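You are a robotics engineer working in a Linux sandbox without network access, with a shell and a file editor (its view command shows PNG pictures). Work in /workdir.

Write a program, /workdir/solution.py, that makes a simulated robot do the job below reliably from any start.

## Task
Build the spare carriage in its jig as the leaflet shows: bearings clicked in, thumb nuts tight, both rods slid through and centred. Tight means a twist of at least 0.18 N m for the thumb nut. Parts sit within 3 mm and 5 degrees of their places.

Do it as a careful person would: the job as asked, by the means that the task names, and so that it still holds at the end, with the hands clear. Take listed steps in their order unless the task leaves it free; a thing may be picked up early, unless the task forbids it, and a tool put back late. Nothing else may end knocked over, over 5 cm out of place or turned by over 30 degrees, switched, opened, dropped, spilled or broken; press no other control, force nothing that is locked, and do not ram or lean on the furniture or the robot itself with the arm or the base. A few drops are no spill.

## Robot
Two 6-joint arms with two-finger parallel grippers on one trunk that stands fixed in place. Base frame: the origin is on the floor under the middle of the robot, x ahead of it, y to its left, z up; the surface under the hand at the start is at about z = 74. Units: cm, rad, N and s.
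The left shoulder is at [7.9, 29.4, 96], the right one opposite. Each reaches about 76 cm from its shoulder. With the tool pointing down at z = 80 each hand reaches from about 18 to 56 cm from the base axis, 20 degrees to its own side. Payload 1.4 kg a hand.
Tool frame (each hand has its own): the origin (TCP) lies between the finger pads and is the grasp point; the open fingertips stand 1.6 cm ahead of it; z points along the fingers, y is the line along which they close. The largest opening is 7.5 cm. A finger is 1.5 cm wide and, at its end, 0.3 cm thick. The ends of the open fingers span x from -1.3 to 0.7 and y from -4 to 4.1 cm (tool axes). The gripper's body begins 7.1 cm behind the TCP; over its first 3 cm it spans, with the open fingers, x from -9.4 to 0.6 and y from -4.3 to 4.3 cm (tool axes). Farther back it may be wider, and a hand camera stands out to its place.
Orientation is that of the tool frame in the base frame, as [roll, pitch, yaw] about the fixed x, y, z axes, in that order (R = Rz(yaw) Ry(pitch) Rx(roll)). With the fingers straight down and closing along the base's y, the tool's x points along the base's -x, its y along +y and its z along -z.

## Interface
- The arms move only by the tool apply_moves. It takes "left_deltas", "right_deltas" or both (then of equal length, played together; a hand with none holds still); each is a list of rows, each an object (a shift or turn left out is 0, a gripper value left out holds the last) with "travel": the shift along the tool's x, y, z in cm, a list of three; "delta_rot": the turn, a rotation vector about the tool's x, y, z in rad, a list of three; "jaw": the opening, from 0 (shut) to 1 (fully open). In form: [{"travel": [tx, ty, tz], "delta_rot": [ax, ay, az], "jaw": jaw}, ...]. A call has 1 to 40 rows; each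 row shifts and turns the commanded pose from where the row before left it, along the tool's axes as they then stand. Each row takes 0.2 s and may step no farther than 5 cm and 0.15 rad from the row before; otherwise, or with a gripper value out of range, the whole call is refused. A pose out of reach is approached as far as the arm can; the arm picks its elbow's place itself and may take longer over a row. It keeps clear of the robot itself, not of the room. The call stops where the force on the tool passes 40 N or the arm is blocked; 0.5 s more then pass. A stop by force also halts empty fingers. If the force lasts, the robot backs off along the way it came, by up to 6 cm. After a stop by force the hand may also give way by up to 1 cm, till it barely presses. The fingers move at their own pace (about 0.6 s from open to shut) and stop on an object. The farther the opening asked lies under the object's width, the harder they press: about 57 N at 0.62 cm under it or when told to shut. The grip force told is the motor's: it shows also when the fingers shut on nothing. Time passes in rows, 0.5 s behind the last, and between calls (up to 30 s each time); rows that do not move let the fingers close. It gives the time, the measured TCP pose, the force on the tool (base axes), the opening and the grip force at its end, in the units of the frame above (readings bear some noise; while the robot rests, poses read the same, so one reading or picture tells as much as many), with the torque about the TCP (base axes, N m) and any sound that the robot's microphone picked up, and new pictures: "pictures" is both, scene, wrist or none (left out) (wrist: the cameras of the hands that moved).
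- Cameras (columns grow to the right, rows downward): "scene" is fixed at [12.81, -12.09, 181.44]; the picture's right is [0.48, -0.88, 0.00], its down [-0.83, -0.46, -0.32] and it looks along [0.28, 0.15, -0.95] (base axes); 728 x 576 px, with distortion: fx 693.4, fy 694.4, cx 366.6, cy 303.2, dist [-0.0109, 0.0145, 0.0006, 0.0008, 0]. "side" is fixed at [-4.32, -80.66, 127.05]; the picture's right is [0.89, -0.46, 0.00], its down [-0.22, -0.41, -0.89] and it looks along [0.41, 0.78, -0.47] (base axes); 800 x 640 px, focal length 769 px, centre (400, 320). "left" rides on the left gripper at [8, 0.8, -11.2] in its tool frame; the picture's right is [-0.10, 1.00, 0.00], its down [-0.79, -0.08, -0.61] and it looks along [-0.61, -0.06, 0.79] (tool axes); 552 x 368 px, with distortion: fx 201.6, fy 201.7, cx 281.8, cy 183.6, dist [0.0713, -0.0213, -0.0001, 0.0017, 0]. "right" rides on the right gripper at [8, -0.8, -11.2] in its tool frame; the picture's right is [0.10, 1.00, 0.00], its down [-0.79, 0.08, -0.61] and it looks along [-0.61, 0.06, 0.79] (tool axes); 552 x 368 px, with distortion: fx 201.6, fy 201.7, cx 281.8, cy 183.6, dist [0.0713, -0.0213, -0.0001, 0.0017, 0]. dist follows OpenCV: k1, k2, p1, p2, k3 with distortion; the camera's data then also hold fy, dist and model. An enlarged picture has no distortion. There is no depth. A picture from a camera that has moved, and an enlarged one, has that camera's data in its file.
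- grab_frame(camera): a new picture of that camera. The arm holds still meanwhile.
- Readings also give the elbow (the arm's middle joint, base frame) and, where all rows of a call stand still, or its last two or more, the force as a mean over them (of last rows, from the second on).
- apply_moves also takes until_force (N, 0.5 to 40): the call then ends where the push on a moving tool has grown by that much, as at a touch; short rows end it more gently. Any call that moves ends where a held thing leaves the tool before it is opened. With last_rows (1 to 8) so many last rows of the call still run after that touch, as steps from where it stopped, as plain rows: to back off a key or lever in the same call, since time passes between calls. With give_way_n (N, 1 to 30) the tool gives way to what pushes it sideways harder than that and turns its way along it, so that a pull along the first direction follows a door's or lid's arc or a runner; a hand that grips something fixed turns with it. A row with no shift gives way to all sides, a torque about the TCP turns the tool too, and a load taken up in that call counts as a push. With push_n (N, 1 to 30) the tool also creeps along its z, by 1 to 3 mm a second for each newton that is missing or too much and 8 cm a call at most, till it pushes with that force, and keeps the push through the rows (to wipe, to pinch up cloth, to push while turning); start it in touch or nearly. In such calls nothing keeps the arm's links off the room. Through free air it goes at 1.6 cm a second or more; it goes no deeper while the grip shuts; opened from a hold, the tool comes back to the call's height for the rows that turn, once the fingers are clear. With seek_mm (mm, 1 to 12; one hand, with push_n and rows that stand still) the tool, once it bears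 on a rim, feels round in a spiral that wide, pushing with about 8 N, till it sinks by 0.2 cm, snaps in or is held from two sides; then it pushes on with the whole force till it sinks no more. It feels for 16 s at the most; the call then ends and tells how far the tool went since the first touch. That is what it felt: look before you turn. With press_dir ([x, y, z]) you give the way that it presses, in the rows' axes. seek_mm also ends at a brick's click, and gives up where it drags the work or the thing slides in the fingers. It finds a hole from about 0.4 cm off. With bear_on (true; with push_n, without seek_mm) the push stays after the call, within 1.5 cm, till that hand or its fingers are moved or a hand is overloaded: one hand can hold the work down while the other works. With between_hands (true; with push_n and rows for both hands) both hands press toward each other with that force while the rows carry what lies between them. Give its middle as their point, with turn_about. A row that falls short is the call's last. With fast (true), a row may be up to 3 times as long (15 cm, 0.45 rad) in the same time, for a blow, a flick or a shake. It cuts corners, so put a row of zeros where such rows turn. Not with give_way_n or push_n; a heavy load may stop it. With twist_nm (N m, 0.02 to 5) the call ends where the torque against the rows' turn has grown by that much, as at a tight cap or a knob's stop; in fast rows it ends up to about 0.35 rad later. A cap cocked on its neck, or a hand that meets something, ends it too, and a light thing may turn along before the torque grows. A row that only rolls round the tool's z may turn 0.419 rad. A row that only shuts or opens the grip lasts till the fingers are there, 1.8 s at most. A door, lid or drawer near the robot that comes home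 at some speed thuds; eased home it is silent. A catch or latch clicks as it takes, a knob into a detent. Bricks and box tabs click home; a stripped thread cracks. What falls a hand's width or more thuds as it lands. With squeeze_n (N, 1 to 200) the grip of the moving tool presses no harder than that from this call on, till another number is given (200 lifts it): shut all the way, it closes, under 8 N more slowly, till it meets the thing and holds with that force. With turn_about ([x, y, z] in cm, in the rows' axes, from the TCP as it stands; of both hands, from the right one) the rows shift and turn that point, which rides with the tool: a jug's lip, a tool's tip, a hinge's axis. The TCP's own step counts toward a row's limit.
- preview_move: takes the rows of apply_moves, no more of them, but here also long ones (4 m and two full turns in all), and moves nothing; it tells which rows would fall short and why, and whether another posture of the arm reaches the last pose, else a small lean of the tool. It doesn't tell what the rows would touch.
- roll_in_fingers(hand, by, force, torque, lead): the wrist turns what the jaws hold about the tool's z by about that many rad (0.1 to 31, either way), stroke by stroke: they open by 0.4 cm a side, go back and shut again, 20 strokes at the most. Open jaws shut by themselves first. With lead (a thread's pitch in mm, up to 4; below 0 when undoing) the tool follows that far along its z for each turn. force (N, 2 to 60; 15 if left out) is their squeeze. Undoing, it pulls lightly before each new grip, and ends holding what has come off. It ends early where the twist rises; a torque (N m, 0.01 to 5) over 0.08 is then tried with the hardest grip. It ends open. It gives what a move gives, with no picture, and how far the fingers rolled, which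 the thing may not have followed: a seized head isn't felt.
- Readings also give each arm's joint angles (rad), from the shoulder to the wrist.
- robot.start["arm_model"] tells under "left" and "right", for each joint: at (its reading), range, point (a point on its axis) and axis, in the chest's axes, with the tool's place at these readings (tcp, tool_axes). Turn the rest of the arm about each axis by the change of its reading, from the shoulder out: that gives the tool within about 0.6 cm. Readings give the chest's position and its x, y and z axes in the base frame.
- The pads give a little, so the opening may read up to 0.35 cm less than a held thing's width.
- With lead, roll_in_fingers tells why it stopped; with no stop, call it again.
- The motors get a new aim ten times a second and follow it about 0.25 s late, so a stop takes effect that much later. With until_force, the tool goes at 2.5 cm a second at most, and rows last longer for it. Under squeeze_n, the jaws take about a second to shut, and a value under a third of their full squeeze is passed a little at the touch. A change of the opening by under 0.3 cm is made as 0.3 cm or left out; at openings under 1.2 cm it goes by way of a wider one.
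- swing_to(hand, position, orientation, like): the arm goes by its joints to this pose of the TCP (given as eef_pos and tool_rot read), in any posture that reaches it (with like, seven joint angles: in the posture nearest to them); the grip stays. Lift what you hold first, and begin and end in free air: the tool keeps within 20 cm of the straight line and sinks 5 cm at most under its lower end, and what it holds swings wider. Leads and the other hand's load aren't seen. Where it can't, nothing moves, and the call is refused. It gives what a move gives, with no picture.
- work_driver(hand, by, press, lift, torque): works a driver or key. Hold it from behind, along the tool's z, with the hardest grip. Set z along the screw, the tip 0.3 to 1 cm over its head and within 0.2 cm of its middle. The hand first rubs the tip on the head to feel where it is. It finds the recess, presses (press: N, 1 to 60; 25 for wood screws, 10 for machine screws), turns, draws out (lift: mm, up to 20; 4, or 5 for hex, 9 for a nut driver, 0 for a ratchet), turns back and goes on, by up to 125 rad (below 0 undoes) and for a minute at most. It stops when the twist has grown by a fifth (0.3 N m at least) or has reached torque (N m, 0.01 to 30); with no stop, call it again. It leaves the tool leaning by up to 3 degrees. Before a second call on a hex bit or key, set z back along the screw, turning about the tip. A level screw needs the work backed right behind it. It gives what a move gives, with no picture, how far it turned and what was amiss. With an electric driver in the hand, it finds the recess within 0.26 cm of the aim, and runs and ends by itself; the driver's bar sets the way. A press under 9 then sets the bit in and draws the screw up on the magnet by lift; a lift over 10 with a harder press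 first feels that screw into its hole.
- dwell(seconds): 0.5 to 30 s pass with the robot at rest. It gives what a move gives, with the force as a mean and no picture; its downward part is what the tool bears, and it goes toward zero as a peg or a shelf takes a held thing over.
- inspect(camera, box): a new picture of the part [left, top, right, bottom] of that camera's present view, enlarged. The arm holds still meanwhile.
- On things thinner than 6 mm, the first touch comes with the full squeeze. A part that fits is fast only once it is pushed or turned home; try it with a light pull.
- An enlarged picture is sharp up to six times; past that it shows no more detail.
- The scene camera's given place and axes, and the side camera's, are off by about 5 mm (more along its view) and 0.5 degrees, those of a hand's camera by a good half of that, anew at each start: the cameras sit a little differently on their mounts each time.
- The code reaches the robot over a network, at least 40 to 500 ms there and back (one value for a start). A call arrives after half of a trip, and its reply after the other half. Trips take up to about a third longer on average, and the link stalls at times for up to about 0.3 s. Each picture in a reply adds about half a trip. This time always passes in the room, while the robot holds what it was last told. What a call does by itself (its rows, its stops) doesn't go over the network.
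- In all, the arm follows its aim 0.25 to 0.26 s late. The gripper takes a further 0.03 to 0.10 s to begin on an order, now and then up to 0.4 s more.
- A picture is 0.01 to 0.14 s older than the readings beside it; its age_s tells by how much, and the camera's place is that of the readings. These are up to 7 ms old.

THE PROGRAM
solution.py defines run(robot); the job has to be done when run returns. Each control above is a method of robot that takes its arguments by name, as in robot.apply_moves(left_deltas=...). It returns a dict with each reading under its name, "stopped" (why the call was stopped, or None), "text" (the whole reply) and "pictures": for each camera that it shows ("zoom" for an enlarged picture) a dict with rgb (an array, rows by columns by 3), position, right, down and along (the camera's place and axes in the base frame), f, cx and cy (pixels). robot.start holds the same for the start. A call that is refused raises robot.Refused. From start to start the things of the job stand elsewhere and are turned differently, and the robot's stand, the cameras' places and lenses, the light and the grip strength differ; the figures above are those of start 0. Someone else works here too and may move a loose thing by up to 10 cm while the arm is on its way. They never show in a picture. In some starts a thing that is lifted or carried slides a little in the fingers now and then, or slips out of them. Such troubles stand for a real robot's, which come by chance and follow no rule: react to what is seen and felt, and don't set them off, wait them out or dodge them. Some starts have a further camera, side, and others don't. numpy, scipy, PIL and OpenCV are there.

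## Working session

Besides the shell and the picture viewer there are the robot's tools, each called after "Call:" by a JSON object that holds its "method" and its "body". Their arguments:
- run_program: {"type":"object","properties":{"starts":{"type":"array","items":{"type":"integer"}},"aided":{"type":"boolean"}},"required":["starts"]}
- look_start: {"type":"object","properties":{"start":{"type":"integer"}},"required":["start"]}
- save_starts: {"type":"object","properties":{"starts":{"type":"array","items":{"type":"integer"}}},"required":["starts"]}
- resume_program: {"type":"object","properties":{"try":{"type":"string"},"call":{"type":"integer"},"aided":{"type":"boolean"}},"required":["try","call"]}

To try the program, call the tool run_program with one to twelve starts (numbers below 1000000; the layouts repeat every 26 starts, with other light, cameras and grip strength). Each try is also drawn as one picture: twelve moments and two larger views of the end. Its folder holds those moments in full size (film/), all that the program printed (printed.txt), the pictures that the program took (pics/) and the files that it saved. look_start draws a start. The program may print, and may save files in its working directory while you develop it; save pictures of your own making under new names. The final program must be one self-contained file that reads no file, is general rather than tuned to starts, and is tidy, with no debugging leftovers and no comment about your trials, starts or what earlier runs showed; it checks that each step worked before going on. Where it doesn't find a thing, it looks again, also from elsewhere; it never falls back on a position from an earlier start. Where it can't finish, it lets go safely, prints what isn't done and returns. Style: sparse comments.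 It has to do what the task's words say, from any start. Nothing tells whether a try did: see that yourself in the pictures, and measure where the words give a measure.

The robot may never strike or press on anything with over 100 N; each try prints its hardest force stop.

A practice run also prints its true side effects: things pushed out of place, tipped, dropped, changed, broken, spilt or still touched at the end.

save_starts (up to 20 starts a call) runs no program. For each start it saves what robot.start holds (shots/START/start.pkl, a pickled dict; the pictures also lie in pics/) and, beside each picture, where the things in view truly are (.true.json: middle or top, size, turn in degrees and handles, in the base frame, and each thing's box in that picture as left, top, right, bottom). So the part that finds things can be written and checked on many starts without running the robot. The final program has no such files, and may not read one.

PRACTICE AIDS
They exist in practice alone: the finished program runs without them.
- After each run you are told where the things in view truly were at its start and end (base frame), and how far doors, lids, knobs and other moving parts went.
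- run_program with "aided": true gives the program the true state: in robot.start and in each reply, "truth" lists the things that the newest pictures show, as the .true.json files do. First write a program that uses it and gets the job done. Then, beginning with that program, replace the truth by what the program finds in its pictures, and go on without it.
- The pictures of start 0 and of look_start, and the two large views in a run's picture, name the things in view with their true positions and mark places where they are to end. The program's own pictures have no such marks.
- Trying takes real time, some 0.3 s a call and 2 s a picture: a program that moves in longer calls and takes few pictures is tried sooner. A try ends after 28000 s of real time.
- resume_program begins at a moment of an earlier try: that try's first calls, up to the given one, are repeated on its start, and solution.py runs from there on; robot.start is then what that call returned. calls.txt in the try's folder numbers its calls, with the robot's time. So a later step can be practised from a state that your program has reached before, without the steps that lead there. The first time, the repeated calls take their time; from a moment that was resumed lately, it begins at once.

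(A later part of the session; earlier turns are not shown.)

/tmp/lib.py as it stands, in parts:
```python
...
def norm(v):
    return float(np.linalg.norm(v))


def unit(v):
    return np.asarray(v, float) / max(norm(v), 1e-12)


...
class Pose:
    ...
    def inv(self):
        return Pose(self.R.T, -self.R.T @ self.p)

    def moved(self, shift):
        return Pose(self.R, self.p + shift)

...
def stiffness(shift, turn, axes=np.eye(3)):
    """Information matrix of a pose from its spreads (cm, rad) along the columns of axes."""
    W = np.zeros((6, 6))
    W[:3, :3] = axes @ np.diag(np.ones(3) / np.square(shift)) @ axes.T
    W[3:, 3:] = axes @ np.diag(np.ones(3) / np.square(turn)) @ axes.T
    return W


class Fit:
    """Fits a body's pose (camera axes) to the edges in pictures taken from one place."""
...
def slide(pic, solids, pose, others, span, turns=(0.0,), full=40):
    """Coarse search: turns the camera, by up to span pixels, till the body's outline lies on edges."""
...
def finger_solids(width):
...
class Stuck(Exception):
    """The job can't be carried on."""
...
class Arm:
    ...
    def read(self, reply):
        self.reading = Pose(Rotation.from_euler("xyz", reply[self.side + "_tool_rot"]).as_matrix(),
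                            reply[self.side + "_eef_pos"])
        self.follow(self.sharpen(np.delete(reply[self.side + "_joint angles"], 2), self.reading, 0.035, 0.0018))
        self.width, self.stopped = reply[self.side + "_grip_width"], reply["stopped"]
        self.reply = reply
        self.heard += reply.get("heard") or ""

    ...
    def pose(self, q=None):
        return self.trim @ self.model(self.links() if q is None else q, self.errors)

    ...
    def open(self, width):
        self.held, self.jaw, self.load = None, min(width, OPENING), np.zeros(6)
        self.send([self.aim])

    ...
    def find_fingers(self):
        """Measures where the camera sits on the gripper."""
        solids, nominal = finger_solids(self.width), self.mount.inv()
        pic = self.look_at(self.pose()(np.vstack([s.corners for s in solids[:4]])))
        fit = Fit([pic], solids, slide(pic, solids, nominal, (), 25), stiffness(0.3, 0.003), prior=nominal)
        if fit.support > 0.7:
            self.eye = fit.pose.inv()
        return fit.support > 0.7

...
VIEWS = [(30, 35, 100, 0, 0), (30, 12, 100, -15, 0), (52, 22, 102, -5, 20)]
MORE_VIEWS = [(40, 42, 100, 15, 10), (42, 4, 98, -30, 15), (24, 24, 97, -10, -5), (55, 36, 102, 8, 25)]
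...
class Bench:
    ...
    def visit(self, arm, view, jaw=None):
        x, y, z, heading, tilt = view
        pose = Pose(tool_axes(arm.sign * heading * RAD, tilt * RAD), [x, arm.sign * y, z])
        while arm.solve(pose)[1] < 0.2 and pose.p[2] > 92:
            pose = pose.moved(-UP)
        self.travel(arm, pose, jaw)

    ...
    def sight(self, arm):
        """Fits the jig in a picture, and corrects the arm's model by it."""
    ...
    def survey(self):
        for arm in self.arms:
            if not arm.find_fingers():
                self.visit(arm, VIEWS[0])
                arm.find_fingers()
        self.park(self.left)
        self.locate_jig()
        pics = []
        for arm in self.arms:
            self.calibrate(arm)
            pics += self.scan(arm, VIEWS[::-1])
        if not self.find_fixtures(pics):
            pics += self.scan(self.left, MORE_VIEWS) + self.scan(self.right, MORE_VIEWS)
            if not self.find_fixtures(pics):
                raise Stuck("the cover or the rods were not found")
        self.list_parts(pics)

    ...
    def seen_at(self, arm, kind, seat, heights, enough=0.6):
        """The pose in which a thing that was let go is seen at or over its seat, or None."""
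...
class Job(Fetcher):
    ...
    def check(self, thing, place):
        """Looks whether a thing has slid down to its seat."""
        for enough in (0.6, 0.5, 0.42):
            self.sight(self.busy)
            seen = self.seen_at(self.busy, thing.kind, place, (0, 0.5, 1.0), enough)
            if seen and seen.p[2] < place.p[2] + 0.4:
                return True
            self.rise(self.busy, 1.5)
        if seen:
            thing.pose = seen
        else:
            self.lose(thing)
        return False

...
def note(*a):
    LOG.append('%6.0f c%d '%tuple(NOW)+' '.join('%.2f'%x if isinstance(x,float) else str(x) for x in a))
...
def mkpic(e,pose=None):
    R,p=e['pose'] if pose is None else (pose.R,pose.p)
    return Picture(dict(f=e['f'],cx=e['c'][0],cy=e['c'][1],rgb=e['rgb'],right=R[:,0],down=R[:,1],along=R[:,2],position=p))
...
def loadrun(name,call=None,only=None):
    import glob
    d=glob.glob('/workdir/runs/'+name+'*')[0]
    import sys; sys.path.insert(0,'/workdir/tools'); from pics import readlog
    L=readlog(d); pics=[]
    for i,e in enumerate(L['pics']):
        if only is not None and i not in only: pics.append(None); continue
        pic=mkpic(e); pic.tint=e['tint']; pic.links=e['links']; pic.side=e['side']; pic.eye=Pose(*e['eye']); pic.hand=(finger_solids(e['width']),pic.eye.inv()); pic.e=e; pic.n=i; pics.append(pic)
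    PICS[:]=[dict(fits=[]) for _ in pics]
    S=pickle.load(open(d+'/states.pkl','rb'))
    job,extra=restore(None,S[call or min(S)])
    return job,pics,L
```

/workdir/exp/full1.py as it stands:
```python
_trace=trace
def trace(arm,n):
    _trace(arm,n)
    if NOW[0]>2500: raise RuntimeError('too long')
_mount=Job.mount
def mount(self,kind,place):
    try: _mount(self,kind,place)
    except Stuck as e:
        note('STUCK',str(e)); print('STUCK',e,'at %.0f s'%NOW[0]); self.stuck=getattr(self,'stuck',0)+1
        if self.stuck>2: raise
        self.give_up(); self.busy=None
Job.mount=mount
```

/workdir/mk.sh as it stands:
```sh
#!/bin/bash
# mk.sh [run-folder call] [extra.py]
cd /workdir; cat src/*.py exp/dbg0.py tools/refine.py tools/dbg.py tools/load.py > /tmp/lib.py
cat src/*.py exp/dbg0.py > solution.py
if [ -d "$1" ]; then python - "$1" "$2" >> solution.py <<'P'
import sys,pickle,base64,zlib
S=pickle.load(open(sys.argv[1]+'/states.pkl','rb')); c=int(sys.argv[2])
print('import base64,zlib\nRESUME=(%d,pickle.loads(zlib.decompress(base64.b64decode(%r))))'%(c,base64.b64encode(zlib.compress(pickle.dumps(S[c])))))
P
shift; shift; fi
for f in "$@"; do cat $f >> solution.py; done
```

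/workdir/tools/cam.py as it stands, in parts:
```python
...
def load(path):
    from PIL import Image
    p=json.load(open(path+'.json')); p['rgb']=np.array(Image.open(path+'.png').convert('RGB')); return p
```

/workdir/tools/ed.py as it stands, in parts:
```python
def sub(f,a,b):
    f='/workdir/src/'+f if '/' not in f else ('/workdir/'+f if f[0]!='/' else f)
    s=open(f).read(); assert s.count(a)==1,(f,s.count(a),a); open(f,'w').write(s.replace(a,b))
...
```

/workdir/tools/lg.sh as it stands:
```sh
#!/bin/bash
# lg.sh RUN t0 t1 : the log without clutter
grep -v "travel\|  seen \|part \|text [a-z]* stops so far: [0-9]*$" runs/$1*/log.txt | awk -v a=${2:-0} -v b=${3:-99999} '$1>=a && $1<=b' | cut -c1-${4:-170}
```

```bash
cd /workdir && python3 - <<'EOF'
import sys; sys.path.insert(0,'/workdir/tools')
from ed import *
sub('d_arm.py',"""        fit = Fit([pic], solids, slide(pic, solids, nominal, (), 25), stiffness(0.3, 0.003), prior=nominal)
""","""        starts = [slide(pic, solids, nominal.moved(deeper * unit(nominal.p)), (), 35) for deeper in np.arange(-4, 5) * 0.45]
        fit = max((Fit([pic], solids, start, stiffness(0.3, 0.003), prior=nominal) for start in starts), key=lambda f: f.support)
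        note('fingers', self.side, fit.support, fit.pose.p - nominal.p)  #DBG
""")
sub('g_bench.py',"""            if not arm.find_fingers():
                self.visit(arm, VIEWS[0])
                arm.find_fingers()
""","""            views = VIEWS + MORE_VIEWS
            while not arm.find_fingers():
                if not views:
                    raise Stuck("the " + arm.side + " hand's camera did not find the fingers")
                self.visit(arm, views.pop(0))
""")
sub('i_job.py','''        """Looks whether a thing has slid down to its seat."""
        for enough in (0.6, 0.5, 0.42):
            self.sight(self.busy)
            seen = self.seen_at(self.busy, thing.kind, place, (0, 0.5, 1.0), enough)
''','''        """Looks whether a thing has slid down to its seat; forgets one that isn't on its guide at all."""
        seen = None
        for enough in (0.6, 0.5, 0.42):
            self.sight(self.busy)
            seen = self.seen_at(self.busy, thing.kind, place, (0, 0.5, 1.0), enough) or seen
''')
EOF
cat > /tmp/s6.py <<'EOF'
import sys; sys.path.insert(0,'/workdir/tools'); import pics as _p
exec(open('/tmp/lib.py').read())
np.set_printoptions(precision=2,suppress=True,linewidth=200)
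out=pickle.load(open('/tmp/fingers.pkl','rb'))
sup=[];dev=[]
for name,e in out:
    pic=mkpic(e); pic.tint=e['tint']; nominal=Pose(*e['eye']).inv(); solids=finger_solids(e['width'])
    old=Fit([pic],solids,slide(pic,solids,nominal,(),25),stiffness(0.3,0.003),prior=nominal)
    starts = [slide(pic, solids, nominal.moved(deeper * unit(nominal.p)), (), 35) for deeper in np.arange(-4, 5) * 0.45]
    f = max((Fit([pic], solids, start, stiffness(0.3, 0.003), prior=nominal) for start in starts), key=lambda f: f.support)
    sup.append(f.support); dev.append(norm(f.pose.p-old.pose.p))
print(np.sort(sup)[:8],np.sort(dev)[-8:])
EOF
./mk.sh exp/full1.py; python3 /tmp/s6.py; tools/lg.sh 031_start10418 325 375 130 | head -30; tools/lg.sh 031_start10405 108 135 200
```

```text
[0.9  0.91 0.92 0.93 0.94 0.94 0.94 0.94] [0.   0.   0.   0.   0.   0.   0.84 1.39]
   328 c217 measure bearing 0.84 148 [-0.35 -0.09 -0.25] [-0.32  0.95  0.02]
   334 c222 at grip [ 0.1  -0.05  0.06]
   335 c223 shut 2.36 of 2.40
   338 c225 held bearing 0.84 123 20 [-0.02  0.   -0.22 -0.82  2.57  0.16] w 2.36
   338 c225 CHECKPOINT held call 225
   344 c227 sight left doubt 0.10 sup 0.85 874 [ 0.07  0.19 -0.03  0.1   0.3  -0.03]
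   344 c228 held bearing 0.82 153 1 [ 0.02  0.01 -0.03  0.84 -0.28  0.38] w 2.36
   346 c230 held bearing 0.82 156 1 [-0.09  0.    0.14  0.38  1.37  0.15] w 2.36
   346 c231 register [0.81] 1318 [-0.03 -0.02 -0.03  0.05 -0.1   0.01]
   346 c231 line up [-0.06 -0.12 -1.69]
   354 c237 on clip [-0.05  0.07 -0.26]
   358 c239 CHECKPOINT let go call 239
   358 c240 seen at bearing [0.39 0.64] 151 [ 0.07  0.05  0.18 -5.81  0.13  0.53]
   358 c240 NOT DONE bearing
   358 c240 plan bearing [ 48.02 -13.81  77.53] [-0.03  0.99 -0.1 ] right margin 1.00 merit 2.37 z [ 0.26  0.01 -0.97] y [-0.03  1
   372 c245 glimpse 0.78 899 [ 0.04  0.08 -0.01]
   372 c246 measure bearing 0.73 150 [-0.03 -0.19 -0.04] [-0.03  0.99 -0.11]
   372 c246 plan bearing [ 47.99 -14.    77.35] [-0.03  1.   -0.  ] right margin 1.00 merit 2.28 z [ 0.26  0.01 -0.97] y [-0.03  1
   109 c55 glimpse 0.80 431 [ 0.11 -0.15  0.01]
   109 c55 plan bearing [63.18 -4.09 74.75] [ 1.   -0.08 -0.  ] right margin 1.00 merit 0.69 z [ 0.07  0.79 -0.62] y [-1.    0.08  0.  ]
   114 c58 measure bearing 0.57 232 [ 0.63  0.02 -0.28] [ 1.   -0.08 -0.01]
   116 c59 SURPRISE [0 1 2 3 4 5] [0.001, 0.071, -0.057, 0.041, 0.013, -0.009] [ 0.2   1.38  0.46  0.79  0.67 -1.11]
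   118 c61 SURPRISE [1 2 4] [0.039, -0.063, 0.024] [ 0.19  1.39  0.5   0.76  0.66 -1.11]
   121 c63    text right stopped in row 2 (right hand): the force on the tool passed its limit at 40 N (the readings are from after the stop); the commanded pose is now the measured one
   121 c64 SETBACK stopped in row 2 (right hand): the force on the tool passed its limit at 40 N (the readings are from after the stop); the commanded pose is now the measured one
   127 c67 plan bearing [45.2   4.52 74.75] [-0.21  0.98 -0.  ] right margin 1.00 merit 2.38 z [ 0.25  0.06 -0.97] y [-0.21  0.98  0.  ]
   134 c69 refit parts board [0.17 0.94] 62 own 0.94 62 [ 1.1   0.13  0.04 -0.04  0.02  0.09]
   134 c69 refit cover [0.76 0.77 0.78 0.78 0.78 0.76] 109 own 0.91 90 [ 0.3   0.2  -0.17 -0.01  0.18  0.19]
   134 c69 plan bearing [45.61  4.43 74.75] [-0.23  0.97  0.  ] right margin 1.00 merit 2.37 z [ 0.25  0.06 -0.97] y [-0.23  0.97  0.  ]
```

```bash
cd /workdir && timeout 200 python3 tools/mock.py 021_start3120 49 2>&1 | tail -8; cp -r src src_v32; ./mk.sh exp/full1.py; sed -i 's/>2500/>2400/' exp/full1.py; ./mk.sh exp/full1.py
```

```text
   721 c433 plan rod [ 39.38 -32.93  76.  ] [-0.26  0.97  0.  ] right margin 1.00 merit 2.75 z [ 0.15 -0.55 -0.82] y [0.97 0.26 0.  ]
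   786 c471 shift right [ 0.    0.57 -0.82] [0.04 6.19 0.  ]
   818 c489 plan rod [ 35.12 -34.07  76.  ] [-0.26  0.97  0.  ] right margin 1.00 merit 2.75 z [ 0.15 -0.55 -0.82] y [0.97 0.26 0.  ]
   824 c492 plan rod [ 35.12 -34.07  76.  ] [-0.26  0.97  0.  ] right margin 1.00 merit 2.75 z [ 0.15 -0.55 -0.82] y [0.97 0.26 0.  ]
   889 c529 shift right [ 0.    0.57 -0.82] [0.04 6.2  0.  ]
   919 c547 CHECKPOINT end
   919 c547 travel right [ 26. -48.  98.] rise 0 least 3.09
calls 391 pics 157 t 925.4000000000441 cpu 32.91186261177063
```

Call:
{"method": "run_program", "body": {"starts": [11440,11441,11446,11449,11451,11452,11454,11455,11456,11457,11461,11464]}}

```text
start 11440: the program ran to its end; ended at 1978 s after 913 calls; force stops 0; side effects: none; picture: runs/032_start11440/film.png
truly, at the start (base frame, cm): belt idler middle [59.3, 20.2, 74.7], turned -139.0 degrees; belt idler middle [37.8, 21.5, 74.7], turned -111.0 degrees; belt idler middle [56.9, 30.8, 74.7], turned -175.0 degrees; belt idler middle [27.3, 9.9, 74.7], turned -167.0 degrees; spacer middle [62.5, 12.4, 75.0], turned 130.0 degrees; spacer middle [58.0, -12.4, 75.0], turned -106.0 degrees; guide rod middle [35.5, -33.2, 76.0], turned -74.0 degrees; guide rod middle [39.8, -32.0, 76.0], turned -74.0 degrees; cover plate middle [36.6, 0.0, 75.6], turned -102.0 degrees; linear bearing middle [41.6, 30.7, 74.7], turned 147.0 degrees; linear bearing middle [29.8, -4.2, 74.7], turned -97.0 degrees; linear bearing middle [35.4, -14.5, 74.7], turned 53.0 degrees; linear bearing middle [43.7, 1.2, 74.7], turned 151.0 degrees; thumb nut middle [30.2, 26.4, 74.6], turned 30.0 degrees; thumb nut middle [66.7, 19.2, 74.6], turned -27.0 degrees; plate rest middle [36.6, 0.0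, 74.7], turned -102.0 degrees
truly, at the end (base frame, cm): belt idler middle [49.5, -11.6, 77.3], turned -171.0 degrees; belt idler middle [46.9, -8.3, 77.3], turned -127.0 degrees; belt idler middle [46.9, -11.6, 77.3], turned 155.0 degrees; belt idler middle [49.5, -8.3, 77.3], turned 59.0 degrees; spacer middle [48.2, -14.8, 77.3], turned 120.0 degrees; spacer middle [48.1, -5.2, 77.3], turned -95.0 degrees; guide rod middle [52.4, -10.1, 77.3], turned 90.0 degrees; guide rod middle [41.1, -32.7, 75.6], turned -85.0 degrees; cover plate middle [48.1, -10.0, 78.5], turned -90.0 degrees; linear bearing middle [44.0, -13.6, 77.4], turned 89.0 degrees; linear bearing middle [44.0, -6.4, 77.4], turned -90.0 degrees; linear bearing middle [52.4, -13.6, 77.4], turned 91.0 degrees; linear bearing middle [52.4, -6.4, 77.4], turned 90.0 degrees; thumb nut middle [48.2, -14.8, 79.4], turned -98.0 degrees; thumb nut middle [48.2, -5.2, 79.4], turned -51.0 degrees; rod rest middle [37.8, -32.5, 75.0], turned -72.0 degrees
STUCK no rod could be found at 1965 s
done at 1978 s

start 11441: the program ran to its end; ended at 1579 s after 1008 calls; force stops 0; side effects: none; picture: runs/032_start11441/film.png
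truly, at the start (base frame, cm): belt idler middle [62.5, -1.8, 74.7], turned -18.0 degrees; belt idler middle [42.7, 12.9, 74.7], turned -90.0 degrees; belt idler middle [48.9, 18.5, 74.7], turned 154.0 degrees; belt idler middle [38.2, 0.8, 74.7], turned -109.0 degrees; spacer middle [71.2, 21.7, 75.0], turned -76.0 degrees; spacer middle [58.6, 10.5, 75.8], turned -173.0 degrees; guide rod middle [52.4, -43.3, 76.0], turned -65.0 degrees; guide rod middle [56.3, -41.5, 76.0], turned -65.0 degrees; cover plate middle [46.7, 2.1, 75.6], turned -98.0 degrees; linear bearing middle [48.2, 14.5, 74.7], turned -102.0 degrees; linear bearing middle [46.3, -18.4, 74.7], turned 33.0 degrees; linear bearing middle [40.3, 7.3, 74.7], turned 30.0 degrees; linear bearing middle [39.0, -8.3, 74.7], turned -14.0 degrees; thumb nut middle [66.7, 17.1, 75.4], turned 22.0 degrees; thumb nut middle [72.2, 14.1, 74.6], turned -16.0 degrees; carriage base middle [58.2, -15.0, 77.8], turned -90.0 degrees
truly, at the end (base frame, cm): belt idler middle [59.5, -13.2, 77.3], turned 8.0 degrees; belt idler middle [56.9, -13.3, 77.3], turned -126.0 degrees; belt idler middle [57.0, -16.7, 77.3], turned 109.0 degrees; belt idler middle [59.6, -16.6, 77.3], turned -155.0 degrees; spacer middle [58.2, -19.7, 77.3], turned -140.0 degrees; spacer middle [58.2, -10.2, 77.3], turned 167.0 degrees; guide rod middle [54.0, -15.0, 77.3], turned 90.0 degrees; guide rod middle [62.4, -15.0, 77.3], turned 90.0 degrees; cover plate middle [58.2, -15.0, 78.5], turned -90.0 degrees; linear bearing middle [54.1, -18.6, 77.4], turned -90.0 degrees; linear bearing middle [62.4, -11.3, 77.4], turned 90.0 degrees; linear bearing middle [54.0, -11.4, 77.4], turned -90.0 degrees; linear bearing middle [62.5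, -18.5, 77.4], turned -89.0 degrees; thumb nut middle [58.3, -19.8, 79.4], turned -44.0 degrees; thumb nut middle [58.2, -10.2, 79.4], turned -74.0 degrees; rod rest middle [54.2, -42.5, 75.0], turned -66.0 degrees
done at 1579 s

start 11446: the program ran to its end; ended at 1822 s after 1017 calls; force stops 0; side effects: none; picture: runs/032_start11446/film.png
truly, at the start (base frame, cm): belt idler middle [71.6, 18.3, 74.7], turned 16.0 degrees; belt idler middle [33.6, 31.1, 74.7], turned 72.0 degrees; belt idler middle [42.6, 18.9, 74.7], turned -176.0 degrees; belt idler middle [48.9, 11.7, 74.7], turned 86.0 degrees; spacer middle [64.9, 29.6, 75.0], turned -108.0 degrees; spacer middle [35.0, 9.4, 75.0], turned 66.0 degrees; guide rod middle [49.1, -22.1, 76.0], turned -94.0 degrees; guide rod middle [53.5, -22.4, 76.0], turned -94.0 degrees; cover plate middle [36.5, 19.9, 75.6], turned -87.0 degrees; linear bearing middle [42.6, 26.1, 74.7], turned 111.0 degrees; linear bearing middle [36.8, 4.7, 74.7], turned -72.0 degrees; linear bearing middle [65.6, 16.4, 74.7], turned -175.0 degrees; linear bearing middle [34.9, -4.1, 74.7], turned -139.0 degrees; thumb nut middle [62.8, 10.5, 74.6], turned -112.0 degrees; thumb nut middle [39.5, 38.2, 74.6], turned -107.0 degrees; plate rest middle [36.5, 19.9, 74.7], turned -87.0 degrees
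truly, at the end (base frame, cm): belt idler middle [51.9, -1.7, 77.3], turned 17.0 degrees; belt idler middle [52.0, 1.8, 77.3], turned 50.0 degrees; belt idler middle [54.6, -1.7, 77.3], turned 171.0 degrees; belt idler middle [54.5, 1.8, 77.3], turned 70.0 degrees; spacer middle [53.3, -4.8, 77.3], turned -161.0 degrees; spacer middle [53.2, 4.8, 77.3], turned 77.0 degrees; guide rod middle [49.1, 0.0, 77.3], turned -90.0 degrees; guide rod middle [57.4, 0.0, 77.3], turned -90.0 degrees; cover plate middle [53.2, 0.1, 78.5], turned -90.0 degrees; linear bearing middle [49.1, -3.6, 77.4], turned 89.0 degrees; linear bearing middle [49.0, 3.6, 77.4], turned -90.0 degrees; linear bearing middle [57.4, 3.6, 77.4], turned 90.0 degrees; linear bearing middle [57.5, -3.6, 77.4], turned 90.0 degrees; thumb nut middle [53.2, 4.8, 79.4], turned -146.0 degrees; thumb nut middle [53.3, -4.8, 79.4], turned -163.0 degrees; plate rest middle [36.6, 20.0, 74.7], turned -87.0 degrees
done at 1822 s

start 11449: the program ran to its end; ended at 1769 s after 1120 calls; force stops 0; side effects: none; picture: runs/032_start11449/film.png
truly, at the start (base frame, cm): belt idler middle [43.6, 27.3, 74.7], turned 22.0 degrees; belt idler middle [42.0, -5.0, 74.7], turned -129.0 degrees; belt idler middle [37.8, -0.9, 74.7], turned -147.0 degrees; belt idler middle [46.4, -4.0, 74.7], turned -38.0 degrees; spacer middle [37.1, 12.4, 75.0], turned 160.0 degrees; spacer middle [40.1, 3.7, 75.0], turned 68.0 degrees; guide rod middle [42.8, -18.6, 76.0], turned -85.0 degrees; guide rod middle [47.2, -18.2, 76.0], turned -85.0 degrees; cover plate middle [44.0, 15.5, 75.6], turned -77.0 degrees; linear bearing middle [75.8, 38.2, 74.7], turned 137.0 degrees; linear bearing middle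 [56.5, 11.0, 75.2], turned -95.0 degrees; linear bearing middle [54.7, 27.0, 75.5], turned 123.0 degrees; linear bearing middle [52.1, 42.3, 74.7], turned 167.0 degrees; thumb nut middle [70.9, 28.7, 74.6], turned -25.0 degrees; thumb nut middle [68.5, 10.8, 74.6], turned -110.0 degrees; plate rest middle [44.0, 15.5, 74.7], turned -77.0 degrees
truly, at the end (base frame, cm): belt idler middle [56.8, -1.7, 77.3], turned -3.0 degrees; belt idler middle [59.5, -1.7, 77.3], turned -120.0 degrees; belt idler middle [56.9, 1.7, 77.3], turned -136.0 degrees; belt idler middle [59.5, 1.7, 77.3], turned -38.0 degrees; spacer middle [58.1, -4.8, 77.3], turned 161.0 degrees; spacer middle [58.2, 4.8, 77.3], turned 81.0 degrees; guide rod middle [54.0, 0.0, 77.3], turned -90.0 degrees; guide rod middle [62.4, -0.1, 77.3], turned -90.0 degrees; cover plate middle [58.1, 0.0, 78.5], turned -90.0 degrees; linear bearing middle [53.9, -3.5, 77.4], turned 90.0 degrees; linear bearing middle [62.4, 3.6, 77.4], turned -90.0 degrees; linear bearing middle [62.3, -3.6, 77.4], turned 89.0 degrees; linear bearing middle [54.0, 3.6, 77.4], turned 90.0 degrees; thumb nut middle [58.1, -4.8, 79.4], turned -77.0 degrees; thumb nut middle [58.2, 4.8, 79.4], turned -153.0 degrees; rod rest middle [45.0, -18.4, 75.0], turned -85.0 degrees
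done at 1769 s

start 11451: the program ran to its end; ended at 1691 s after 1108 calls; force stops 0; side effects: none; picture: runs/032_start11451/film.png
truly, at the start (base frame, cm): belt idler middle [59.9, 11.1, 75.5], turned -57.0 degrees; belt idler middle [52.3, 6.0, 74.7], turned 118.0 degrees; belt idler middle [78.6, 22.3, 74.7], turned -93.0 degrees; belt idler middle [42.8, -1.5, 74.7], turned -95.0 degrees; spacer middle [44.9, 2.7, 75.0], turned -47.0 degrees; spacer middle [70.2, 4.2, 75.0], turned -81.0 degrees; guide rod middle [41.3, -28.7, 76.0], turned -77.0 degrees; guide rod middle [45.6, -27.7, 76.0], turned -77.0 degrees; cover plate middle [41.3, 13.6, 75.6], turned -86.0 degrees; linear bearing middle [70.3, 9.5, 74.7], turned 45.0 degrees; linear bearing middle [55.1, 14.8, 75.5], turned -56.0 degrees; linear bearing middle [54.2, 37.2, 74.7], turned 161.0 degrees; linear bearing middle [45.4, -14.4, 74.7], turned -141.0 degrees; thumb nut middle [47.5, 22.3, 74.6], turned 77.0 degrees; thumb nut middle [46.4, 31.3, 74.6], turned 38.0 degrees; rod rest middle [43.5, -28.2, 75.0], turned -77.0 degrees
truly, at the end (base frame, cm): belt idler middle [56.9, -3.2, 77.3], turned -55.0 degrees; belt idler middle [59.5, -3.3, 77.3], turned 106.0 degrees; belt idler middle [56.8, -6.6, 77.3], turned -103.0 degrees; belt idler middle [59.5, -6.6, 77.3], turned -114.0 degrees; spacer middle [58.1, -9.7, 77.3], turned -79.0 degrees; spacer middle [58.2, -0.2, 77.3], turned -108.0 degrees; guide rod middle [54.0, -5.1, 77.3], turned 90.0 degrees; guide rod middle [62.4, -5.0, 77.3], turned 90.0 degrees; cover plate middle [58.1, -4.9, 78.5], turned -90.0 degrees; linear bearing middle [62.4, -1.4, 77.4], turned 90.0 degrees; linear bearing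 middle [54.0, -1.3, 77.4], turned -90.0 degrees; linear bearing middle [54.0, -8.5, 77.4], turned 90.0 degrees; linear bearing middle [62.4, -8.6, 77.4], turned -90.0 degrees; thumb nut middle [58.2, -0.2, 79.4], turned 135.0 degrees; thumb nut middle [58.2, -9.8, 79.4], turned -40.0 degrees; rod rest middle [43.5, -28.2, 75.0], turned -77.0 degrees
done at 1692 s

start 11452: the program ran to its end; ended at 2125 s after 1039 calls; force stops 0; side effects: none; picture: runs/032_start11452/film.png
truly, at the start (base frame, cm): belt idler middle [31.5, 13.0, 74.7], turned 9.0 degrees; belt idler middle [53.8, 13.8, 75.5], turned 40.0 degrees; belt idler middle [66.4, -6.0, 74.7], turned -95.0 degrees; belt idler middle [72.0, 11.5, 74.7], turned 83.0 degrees; spacer middle [64.5, 20.0, 75.0], turned 120.0 degrees; spacer middle [48.8, 10.2, 75.8], turned -23.0 degrees; guide rod middle [46.2, -30.5, 76.0], turned -98.0 degrees; guide rod middle [50.5, -31.1, 76.0], turned -98.0 degrees; cover plate middle [38.0, 10.9, 75.6], turned -92.0 degrees; linear bearing middle [47.9, 5.5, 74.7], turned 88.0 degrees; linear bearing middle [67.4, 36.8, 74.7], turned 30.0 degrees; linear bearing middle [42.1, -6.2, 74.7], turned -126.0 degrees; linear bearing middle [38.5, 0.7, 74.7], turned 89.0 degrees; thumb nut middle [43.4, 24.1, 74.6], turned 39.0 degrees; thumb nut middle [35.7, -7.6, 74.6], turned 160.0 degrees; carriage base middle [53.2, -5.0, 77.8], turned -90.0 degrees
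truly, at the end (base frame, cm): belt idler middle [51.9, -6.7, 77.3], turned -31.0 degrees; belt idler middle [54.5, -6.7, 77.3], turned 11.0 degrees; belt idler middle [54.5, -3.3, 77.3], turned -109.0 degrees; belt idler middle [51.9, -3.3, 77.3], turned 56.0 degrees; spacer middle [53.2, -9.8, 77.3], turned 83.0 degrees; spacer middle [53.2, -0.2, 77.3], turned -27.0 degrees; guide rod middle [49.0, -5.0, 77.3], turned -90.0 degrees; guide rod middle [57.4, -5.0, 77.3], turned -90.0 degrees; cover plate middle [53.2, -4.9, 78.5], turned -90.0 degrees; linear bearing middle [57.4, -1.4, 77.4], turned 90.0 degrees; linear bearing middle [49.0, -8.6, 77.4], turned -90.0 degrees; linear bearing middle [57.4, -8.6, 77.4], turned -89.0 degrees; linear bearing middle [49.0, -1.4, 77.4], turned 90.0 degrees; thumb nut middle [53.2, -9.8, 79.4], turned 38.0 degrees; thumb nut middle [53.3, -0.2, 79.4], turned 167.0 degrees; rod rest middle [48.3, -30.7, 75.0], turned -98.0 degrees
done at 2124 s

start 11454: the program ran to its end; ended at 2036 s after 1203 calls; force stops 0; side effects: none; picture: runs/032_start11454/film.png
truly, at the start (base frame, cm): belt idler middle [64.5, 1.5, 74.7], turned 91.0 degrees; belt idler middle [55.6, 11.6, 75.5], turned 174.0 degrees; belt idler middle [50.6, 3.2, 74.7], turned 153.0 degrees; belt idler middle [50.9, 9.5, 74.7], turned -66.0 degrees; spacer middle [54.1, 32.6, 75.0], turned -148.0 degrees; spacer middle [67.3, 24.1, 75.8], turned -37.0 degrees; guide rod middle [45.3, -37.1, 76.0], turned -62.0 degrees; guide rod middle [49.2, -35.1, 76.0], turned -62.0 degrees; cover plate middle [44.2, 7.0, 75.6], turned -90.0 degrees; linear bearing middle [40.5, 17.7, 74.7], turned -93.0 degrees; linear bearing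 middle [45.9, 16.7, 74.7], turned -20.0 degrees; linear bearing middle [71.3, 26.5, 74.7], turned 134.0 degrees; linear bearing middle [41.6, -9.3, 74.7], turned 134.0 degrees; thumb nut middle [65.9, 6.5, 75.4], turned -135.0 degrees; thumb nut middle [78.6, 15.3, 74.6], turned 83.0 degrees; plate rest middle [44.2, 7.0, 74.7], turned -90.0 degrees
truly, at the end (base frame, cm): belt idler middle [59.5, -8.3, 77.3], turned 79.0 degrees; belt idler middle [56.9, -11.7, 77.3], turned 139.0 degrees; belt idler middle [59.5, -11.7, 77.3], turned -164.0 degrees; belt idler middle [56.9, -8.3, 77.3], turned -95.0 degrees; spacer middle [58.2, -5.2, 77.3], turned -110.0 degrees; spacer middle [58.3, -14.8, 77.3], turned -112.0 degrees; guide rod middle [54.0, -10.1, 77.3], turned 90.0 degrees; guide rod middle [62.4, -10.0, 77.3], turned 90.0 degrees; cover plate middle [58.3, -10.0, 78.5], turned -90.0 degrees; linear bearing middle [54.0, -6.4, 77.4], turned -90.0 degrees; linear bearing middle [62.4, -13.6, 77.4], turned -89.0 degrees; linear bearing middle [54.0, -13.6, 77.4], turned 91.0 degrees; linear bearing middle [62.4, -6.4, 77.4], turned 91.0 degrees; thumb nut middle [58.2, -5.2, 79.4], turned -141.0 degrees; thumb nut middle [58.2, -14.8, 79.4], turned -89.0 degrees; rod rest middle [47.2, -36.1, 75.0], turned -62.0 degrees
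done at 2036 s

start 11455: the program ran to its end; ended at 1560 s after 823 calls; force stops 0; side effects: none; picture: runs/032_start11455/film.png
truly, at the start (base frame, cm): belt idler middle [57.3, 38.8, 74.7], turned 35.0 degrees; belt idler middle [60.4, 8.0, 74.7], turned -81.0 degrees; belt idler middle [38.0, -9.2, 74.7], turned -173.0 degrees; belt idler middle [38.3, 25.5, 74.7], turned 108.0 degrees; spacer middle [40.0, 30.7, 75.0], turned 99.0 degrees; spacer middle [62.0, 34.4, 75.0], turned -84.0 degrees; guide rod middle [34.8, -23.2, 76.0], turned -124.0 degrees; guide rod middle [38.4, -25.7, 76.0], turned -124.0 degrees; cover plate middle [30.1, 11.8, 75.6], turned -82.0 degrees; linear bearing middle [30.3, 36.6, 74.7], turned -63.0 degrees; linear bearing middle [61.3, -1.5, 74.7], turned -117.0 degrees; linear bearing middle [55.2, 10.9, 74.7], turned 77.0 degrees; linear bearing middle [29.3, 28.3, 74.7], turned 141.0 degrees; thumb nut middle [39.6, 19.2, 74.6], turned -18.0 degrees; thumb nut middle [38.6, 7.2, 74.6], turned -142.0 degrees; rod rest middle [36.6, -24.4, 75.0], turned -124.0 degrees
truly, at the end (base frame, cm): belt idler middle [46.8, -1.7, 77.3], turned 10.0 degrees; belt idler middle [49.5, 1.7, 77.3], turned -109.0 degrees; belt idler middle [49.5, -1.7, 77.3], turned 179.0 degrees; belt idler middle [46.9, 1.7, 77.3], turned -26.0 degrees; spacer middle [48.3, 4.8, 77.3], turned 67.0 degrees; spacer middle [48.1, -4.8, 77.3], turned -133.0 degrees; guide rod middle [44.0, -0.1, 77.3], turned -91.0 degrees; guide rod middle [52.4, -0.1, 77.3], turned -91.0 degrees; cover plate middle [48.2, 0.0, 78.5], turned -92.0 degrees; linear bearing middle [43.9, -3.5, 77.4], turned -90.0 degrees; linear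 bearing middle [52.3, -3.7, 77.4], turned -92.0 degrees; linear bearing middle [52.4, 3.5, 77.4], turned 89.0 degrees; linear bearing middle [44.0, 3.7, 77.4], turned 90.0 degrees; thumb nut middle [48.3, 4.8, 79.4], turned -130.0 degrees; thumb nut middle [48.1, -4.8, 79.4], turned 140.0 degrees; rod rest middle [36.6, -24.4, 75.0], turned -124.0 degrees
done at 1560 s

start 11456: the program ran to its end; ended at 1833 s after 889 calls; force stops 0; side effects: none; picture: runs/032_start11456/film.png
truly, at the start (base frame, cm): belt idler middle [27.5, 15.5, 74.7], turned 10.0 degrees; belt idler middle [35.9, 0.7, 74.7], turned 37.0 degrees; belt idler middle [61.7, 1.5, 74.7], turned 77.0 degrees; belt idler middle [64.2, 29.6, 74.7], turned 91.0 degrees; spacer middle [68.2, 37.1, 75.0], turned -165.0 degrees; spacer middle [32.0, 5.9, 75.0], turned 83.0 degrees; guide rod middle [32.2, -13.9, 76.0], turned -103.0 degrees; guide rod middle [36.5, -14.9, 76.0], turned -103.0 degrees; cover plate middle [33.7, 18.4, 75.6], turned -97.0 degrees; linear bearing middle [50.2, 11.6, 74.7], turned 180.0 degrees; linear bearing middle [53.5, 38.8, 74.8], turned 142.0 degrees; linear bearing middle [60.6, 19.0, 74.7], turned -164.0 degrees; linear bearing middle [48.9, -16.5, 74.7], turned 40.0 degrees; thumb nut middle [49.4, 25.5, 75.4], turned 95.0 degrees; thumb nut middle [44.5, 14.3, 75.2], turned 9.0 degrees; rod rest middle [34.3, -14.4, 75.0], turned -103.0 degrees
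truly, at the end (base frame, cm): belt idler middle [46.9, 1.7, 77.3], turned -91.0 degrees; belt idler middle [49.5, -1.7, 77.3], turned -79.0 degrees; belt idler middle [49.5, 1.7, 77.3], turned 104.0 degrees; belt idler middle [46.9, -1.7, 77.3], turned 70.0 degrees; spacer middle [48.2, -4.8, 77.3], turned 129.0 degrees; spacer middle [48.2, 4.8, 77.3], turned 96.0 degrees; guide rod middle [44.0, -0.1, 77.3], turned -90.0 degrees; guide rod middle [52.4, -0.1, 77.3], turned -90.0 degrees; cover plate middle [48.2, 0.0, 78.5], turned -91.0 degrees; linear bearing middle [52.4, 3.6, 77.4], turned -91.0 degrees; linear bearing middle [43.9, -3.6, 77.4], turned 91.0 degrees; linear bearing middle [44.0, 3.6, 77.4], turned -90.0 degrees; linear bearing middle [52.3, -3.6, 77.4], turned 90.0 degrees; thumb nut middle [48.1, -4.8, 79.4], turned 44.0 degrees; thumb nut middle [48.2, 4.8, 79.4], turned 178.0 degrees; plate rest middle [33.7, 18.4, 74.7], turned -97.0 degrees
done at 1833 s

start 11457: the program ran to its end; ended at 1751 s after 835 calls; force stops 0; side effects: none; picture: runs/032_start11457/film.png
truly, at the start (base frame, cm): belt idler middle [54.7, 33.8, 75.5], turned -25.0 degrees; belt idler middle [35.5, 6.4, 74.7], turned -177.0 degrees; belt idler middle [59.9, 3.9, 74.7], turned -68.0 degrees; belt idler middle [55.2, 16.7, 75.5], turned 82.0 degrees; spacer middle [40.4, 9.9, 75.0], turned 4.0 degrees; spacer middle [29.9, 31.8, 75.0], turned 129.0 degrees; guide rod middle [28.7, -16.0, 76.0], turned -76.0 degrees; guide rod middle [32.9, -14.9, 76.0], turned -76.0 degrees; cover plate middle [35.1, 15.8, 75.6], turned -92.0 degrees; linear bearing middle [34.3, -1.7, 74.7], turned -106.0 degrees; linear bearing middle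 [35.1, 27.3, 74.7], turned 172.0 degrees; linear bearing middle [29.8, 5.4, 74.7], turned -113.0 degrees; linear bearing middle [61.2, 20.1, 74.7], turned 129.0 degrees; thumb nut middle [50.1, 15.1, 75.4], turned -147.0 degrees; thumb nut middle [60.5, 12.4, 74.6], turned 112.0 degrees; plate rest middle [35.1, 15.8, 74.7], turned -92.0 degrees
truly, at the end (base frame, cm): belt idler middle [46.9, -1.7, 77.3], turned -77.0 degrees; belt idler middle [49.5, -1.7, 77.3], turned 156.0 degrees; belt idler middle [49.5, 1.7, 77.3], turned -83.0 degrees; belt idler middle [46.9, 1.7, 77.3], turned 96.0 degrees; spacer middle [48.1, 4.8, 77.3], turned 173.0 degrees; spacer middle [48.2, -4.8, 77.3], turned -5.0 degrees; guide rod middle [44.0, 0.0, 77.3], turned -90.0 degrees; guide rod middle [52.4, 0.1, 77.3], turned -90.0 degrees; cover plate middle [48.2, 0.0, 78.5], turned -90.0 degrees; linear bearing middle [52.4, -3.6, 77.4], turned -89.0 degrees; linear bearing middle [44.0, -3.7, 77.4], turned 90.0 degrees; linear bearing middle [44.0, 3.5, 77.4], turned -89.0 degrees; linear bearing middle [52.4, 3.6, 77.4], turned 90.0 degrees; thumb nut middle [48.2, 4.8, 79.4], turned -94.0 degrees; thumb nut middle [48.2, -4.8, 79.4], turned 80.0 degrees; rod rest middle [30.6, -15.5, 75.0], turned -76.0 degrees
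done at 1751 s

start 11461: the program ran to its end; ended at 1743 s after 870 calls; force stops 0; side effects: none; picture: runs/032_start11461/film.png
truly, at the start (base frame, cm): belt idler middle [32.1, 19.3, 74.7], turned -16.0 degrees; belt idler middle [67.0, 27.4, 74.7], turned 75.0 degrees; belt idler middle [57.1, 29.2, 75.5], turned 106.0 degrees; belt idler middle [27.0, -3.7, 74.7], turned -109.0 degrees; spacer middle [36.1, 20.3, 75.0], turned -106.0 degrees; spacer middle [61.0, 5.3, 75.0], turned 99.0 degrees; guide rod middle [39.8, -28.4, 76.0], turned -77.0 degrees; guide rod middle [44.1, -27.4, 76.0], turned -77.0 degrees; cover plate middle [35.6, 9.3, 75.6], turned -105.0 degrees; linear bearing middle [29.7, 27.2, 74.7], turned -52.0 degrees; linear bearing middle [33.6, -0.5, 74.7], turned 31.0 degrees; linear bearing middle [51.6, 26.9, 75.5], turned -68.0 degrees; linear bearing middle [61.8, 35.9, 74.7], turned -165.0 degrees; thumb nut middle [62.3, 23.7, 74.6], turned -54.0 degrees; thumb nut middle [53.3, 6.5, 74.6], turned 67.0 degrees; carriage base middle [48.2, -5.0, 77.8], turned -90.0 degrees
truly, at the end (base frame, cm): belt idler middle [49.4, -6.7, 77.3], turned -28.0 degrees; belt idler middle [46.8, -6.7, 77.3], turned 73.0 degrees; belt idler middle [46.9, -3.3, 77.3], turned 101.0 degrees; belt idler middle [49.5, -3.3, 77.3], turned 127.0 degrees; spacer middle [48.1, -9.7, 77.3], turned -134.0 degrees; spacer middle [48.1, -0.1, 77.3], turned 97.0 degrees; guide rod middle [44.0, -5.0, 77.3], turned 90.0 degrees; guide rod middle [52.4, -5.2, 77.3], turned 90.0 degrees; cover plate middle [48.1, -4.9, 78.5], turned -90.0 degrees; linear bearing middle [44.0, -1.4, 77.4], turned -91.0 degrees; linear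 bearing middle [52.4, -1.4, 77.4], turned 90.0 degrees; linear bearing middle [52.4, -8.6, 77.4], turned -89.0 degrees; linear bearing middle [44.0, -8.6, 77.4], turned -90.0 degrees; thumb nut middle [48.2, -9.8, 79.4], turned -101.0 degrees; thumb nut middle [48.2, -0.2, 79.4], turned 46.0 degrees; rod rest middle [42.2, -27.9, 75.0], turned -77.0 degrees
done at 1743 s

start 11464: the program ran to its end; ended at 2401 s after 1565 calls; force stops 0; side effects: none; picture: runs/032_start11464/film.png
truly, at the start (base frame, cm): belt idler middle [52.5, 30.8, 74.7], turned 161.0 degrees; belt idler middle [57.4, 29.5, 74.7], turned 94.0 degrees; belt idler middle [63.2, 15.7, 74.7], turned 25.0 degrees; belt idler middle [33.6, -5.4, 74.7], turned -165.0 degrees; spacer middle [31.8, 28.9, 75.0], turned -141.0 degrees; spacer middle [38.5, -15.6, 75.0], turned -59.0 degrees; guide rod middle [38.1, -37.9, 76.0], turned -104.0 degrees; guide rod middle [42.4, -38.9, 76.0], turned -104.0 degrees; cover plate middle [34.2, 8.7, 75.6], turned -87.0 degrees; linear bearing middle [65.9, 22.5, 74.7], turned -93.0 degrees; linear bearing middle [38.4, 29.8, 74.7], turned 115.0 degrees; linear bearing middle [27.4, 0.6, 74.7], turned -67.0 degrees; linear bearing middle [53.7, 14.2, 75.5], turned 162.0 degrees; thumb nut middle [34.6, 19.6, 74.6], turned 73.0 degrees; thumb nut middle [39.7, 21.0, 74.6], turned 58.0 degrees; carriage base middle [48.2, -10.0, 77.8], turned -90.0 degrees
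truly, at the end (base frame, cm): belt idler middle [46.8, -11.7, 77.3], turned 132.0 degrees; belt idler middle [46.9, -8.3, 77.3], turned 69.0 degrees; belt idler middle [49.4, -11.7, 77.3], turned 3.0 degrees; belt idler middle [49.5, -8.3, 77.3], turned 89.0 degrees; spacer middle [48.2, -14.7, 77.3], turned 171.0 degrees; spacer middle [48.2, -5.2, 77.3], turned 29.0 degrees; guide rod middle [43.9, -16.0, 77.3], turned -90.0 degrees; guide rod middle [43.0, -16.9, 76.5], turned -76.0 degrees; cover plate middle [48.2, -9.9, 78.5], turned -91.0 degrees; linear bearing middle [44.0, -6.3, 77.4], turned -91.0 degrees; linear bearing middle [43.9, -13.5, 77.4], turned 90.0 degrees; linear bearing middle [44.3, -22.0, 75.3], turned -76.0 degrees; linear bearing middle [52.4, -6.4, 77.4], turned 90.0 degrees; thumb nut middle [48.1, -14.8, 79.4], turned 20.0 degrees; thumb nut middle [48.2, -5.2, 79.4], turned 43.0 degrees; carriage base middle [48.2, -10.0, 77.8], turned -90.0 degrees
STUCK no bearing could be found at 1647 s
A bearing was heard to leave its clip; it has been pressed down again, but did not click.
STUCK a rod could not be centred at 1952 s
RuntimeError: too long at 2400 s
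```

```bash
cd /workdir; grep -n "CHECKPOINT rod" runs/032_start11440/log.txt runs/032_start11464/log.txt; tools/lg.sh 032_start11440 1500 1980 200 | grep -v " fed \|sight\|  end " | cut -c1-200 | tail -50
```

```text
runs/032_start11440/log.txt:458:  1526 c682 CHECKPOINT rod call 682
runs/032_start11440/log.txt:533:  1711 c783 CHECKPOINT rod call 783
runs/032_start11464/log.txt:456:  1214 c683 CHECKPOINT rod call 683
runs/032_start11464/log.txt:822:  1963 c1221 CHECKPOINT rod call 1221
  1615 c732   tip [(np.float64(0.0), 53, 11), (np.float64(0.14), 54, 11), (np.float64(0.4), 52, 10)]
  1615 c732 held rod 0.74 95 rear 0.00 49.62 tip moved [-0.   -0.05 -0.01] w 0.67
  1615 c733 register [0.8] 568 [-0.03  0.02  0.19  0.31  0.   -0.05]
  1615 c733 line up [-0.57  0.22 -0.18] [ 0.61 -0.01 -0.02]
  1619 c736   tip [(np.float64(0.02), 71, 11), (np.float64(0.36), 47, 11), (np.float64(0.68), 76, 10)]
  1619 c736 held rod 0.67 96 rear 0.00 51.71 tip moved [-0.01  0.02 -0.02] w 0.67
  1619 c737 register [0.82] 418 [ 0.04 -0.08 -0.22 -0.19 -0.06 -0.01]
  1619 c737 line up [ 0.13 -0.11  0.16] [-0.36  0.   -0.04]
  1629 c742 lined 0 [0.19 0.   0.17]
  1632 c743   feel 0 1.08 0.07 -0.05 lead 0.15 [7.8, -1.9, -3.3]
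  1632 c744 register [0.83] 488 [-0.01  0.1   0.08  0.1  -0.02  0.16]
  1640 c748 register [0.84] 570 [0.05 0.16 0.03 0.42 0.05 0.33]
  1646 c751 register [0.82] 559 [-0.03 -0.   -0.    0.11  0.05  0.04]
  1664 c759 CHECKPOINT let go call 759
  1664 c759 shift right [ 0.01  0.57 -0.82] [0.07 6.25 0.  ]
  1676 c767 at grip [-0.09  0.01 -0.08]
  1679 c768 shut 0.70
  1711 c783 offset -0.12
  1711 c783 CHECKPOINT rod call 783
  1755 c805 large rod 0.27 [ 40.25 -34.25  74.4 ] [ 0.  0. -1.]
  1755 c805 plan rod [ 38.88 -33.18  76.  ] [-0.26  0.97  0.  ] right margin 1.00 merit 2.75 z [ 0.15 -0.55 -0.82] y [0.97 0.26 0.  ]
  1766 c808 refit rod [0.35 0.53 0.25 0.52 0.2  0.53] 603 own 0.65 196 [ 0.67  0.15 -0.   -0.38  0.06  0.04]
  1766 c808 plan rod [ 39.54 -33.03  76.  ] [-0.26  0.97  0.  ] right margin 1.00 merit 2.75 z [ 0.15 -0.55 -0.82] y [0.97 0.26 0.  ]
  1771 c811 refit rod [0.47 0.47 0.49 0.48 0.31 0.32] 527 own 0.60 161 [-0.11  0.07 -0.03 -0.49  0.14  0.16]
  1776 c813 at grip [-0.    0.02  0.01]
  1778 c814 shut 0.70 of 0.80
  1780 c815    text right stopped in row 5 (right hand): the held thing left the tool; the commanded pose is now the measured one
  1780 c816 SETBACK the rod slipped out
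  1787 c819 plan rod [ 35.19 -34.12  76.  ] [-0.26  0.97  0.  ] right margin 1.00 merit 2.75 z [ 0.15 -0.55 -0.82] y [0.97 0.26 0.  ]
  1790 c822 refit rod [0.37 0.38 0.37 0.26 0.37 0.31] 588 own 0.09 188 [ 0.13 -0.16  0.07 -0.44 -0.29  1.66]
  1790 c822 plan rod [ 39.54 -32.95  76.  ] [ 0.26 -0.96 -0.  ] right margin 1.00 merit 2.75 z [ 0.15 -0.55 -0.82] y [0.96 0.26 0.  ]
  1794 c825 refit rod [0.48 0.49 0.48 0.51 0.49 0.3 ] 424 own 0.20 200 [ 0.11  0.1   0.08 -0.57 -0.11  1.82]
  1837 c847 large rod 0.26 [ 41.25 -35.    74.4 ] [ 0.  0. -1.]
  1837 c847 plan rod [ 39.13 -33.18  76.  ] [-0.26  0.97  0.  ] right margin 1.00 merit 2.75 z [ 0.15 -0.55 -0.82] y [0.97 0.26 0.  ]
  1847 c850 refit rod [0.26 0.3  0.34 0.22 0.35 0.19] 575 own 0.20 188 [ 0.52 -0.08 -0.05  0.12  0.24  1.84]
  1847 c850 plan rod [ 34.87 -34.32  76.  ] [-0.26  0.97  0.  ] right margin 1.00 merit 2.75 z [ 0.15 -0.55 -0.82] y [0.97 0.26 0.  ]
  1851 c853 refit rod [0.23 0.4  0.41 0.22 0.35 0.26] 420 own 0.06 194 [ 0.45  0.21  0.15 -0.16 -0.01  1.73]
  1893 c875 large rod 0.26 [ 41.   -33.75  74.4 ] [ 0.  0. -1.]
  1893 c875 plan rod [ 39.13 -33.18  76.  ] [-0.26  0.97  0.  ] right margin 1.00 merit 2.75 z [ 0.15 -0.55 -0.82] y [0.97 0.26 0.  ]
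  1904 c878 refit rod [0.27 0.33 0.33 0.2  0.34 0.2 ] 587 own 0.16 187 [ 0.55 -0.08 -0.04  0.14  0.09  1.92]
  1904 c878 plan rod [ 34.87 -34.32  76.  ] [-0.26  0.97  0.  ] right margin 1.00 merit 2.75 z [ 0.15 -0.55 -0.82] y [0.97 0.26 0.  ]
  1908 c881 refit rod [0.23 0.42 0.42 0.23 0.34 0.29] 417 own 0.08 194 [ 0.46  0.23  0.16 -0.16 -0.05  1.75]
  1951 c903 large rod 0.28 [ 41.  -34.   74.4] [ 0.  0. -1.]
  1951 c903 plan rod [ 39.13 -33.18  76.  ] [-0.26  0.97  0.  ] right margin 1.00 merit 2.75 z [ 0.15 -0.55 -0.82] y [0.97 0.26 0.  ]
  1961 c906 refit rod [0.26 0.32 0.34 0.23 0.35 0.21] 589 own 0.16 189 [ 0.53 -0.09 -0.06  0.1   0.1   1.89]
  1961 c906 plan rod [ 34.87 -34.32  76.  ] [-0.26  0.97  0.  ] right margin 1.00 merit 2.75 z [ 0.15 -0.55 -0.82] y [0.97 0.26 0.  ]
  1965 c909 refit rod [0.23 0.43 0.42 0.23 0.34 0.28] 409 own 0.08 190 [ 0.46  0.18  0.17 -0.3  -0.02  1.7 ]
  1965 c909 STUCK no rod could be found
  1978 c913 CHECKPOINT end call 913
  1978 c913 CPU 80.39
```

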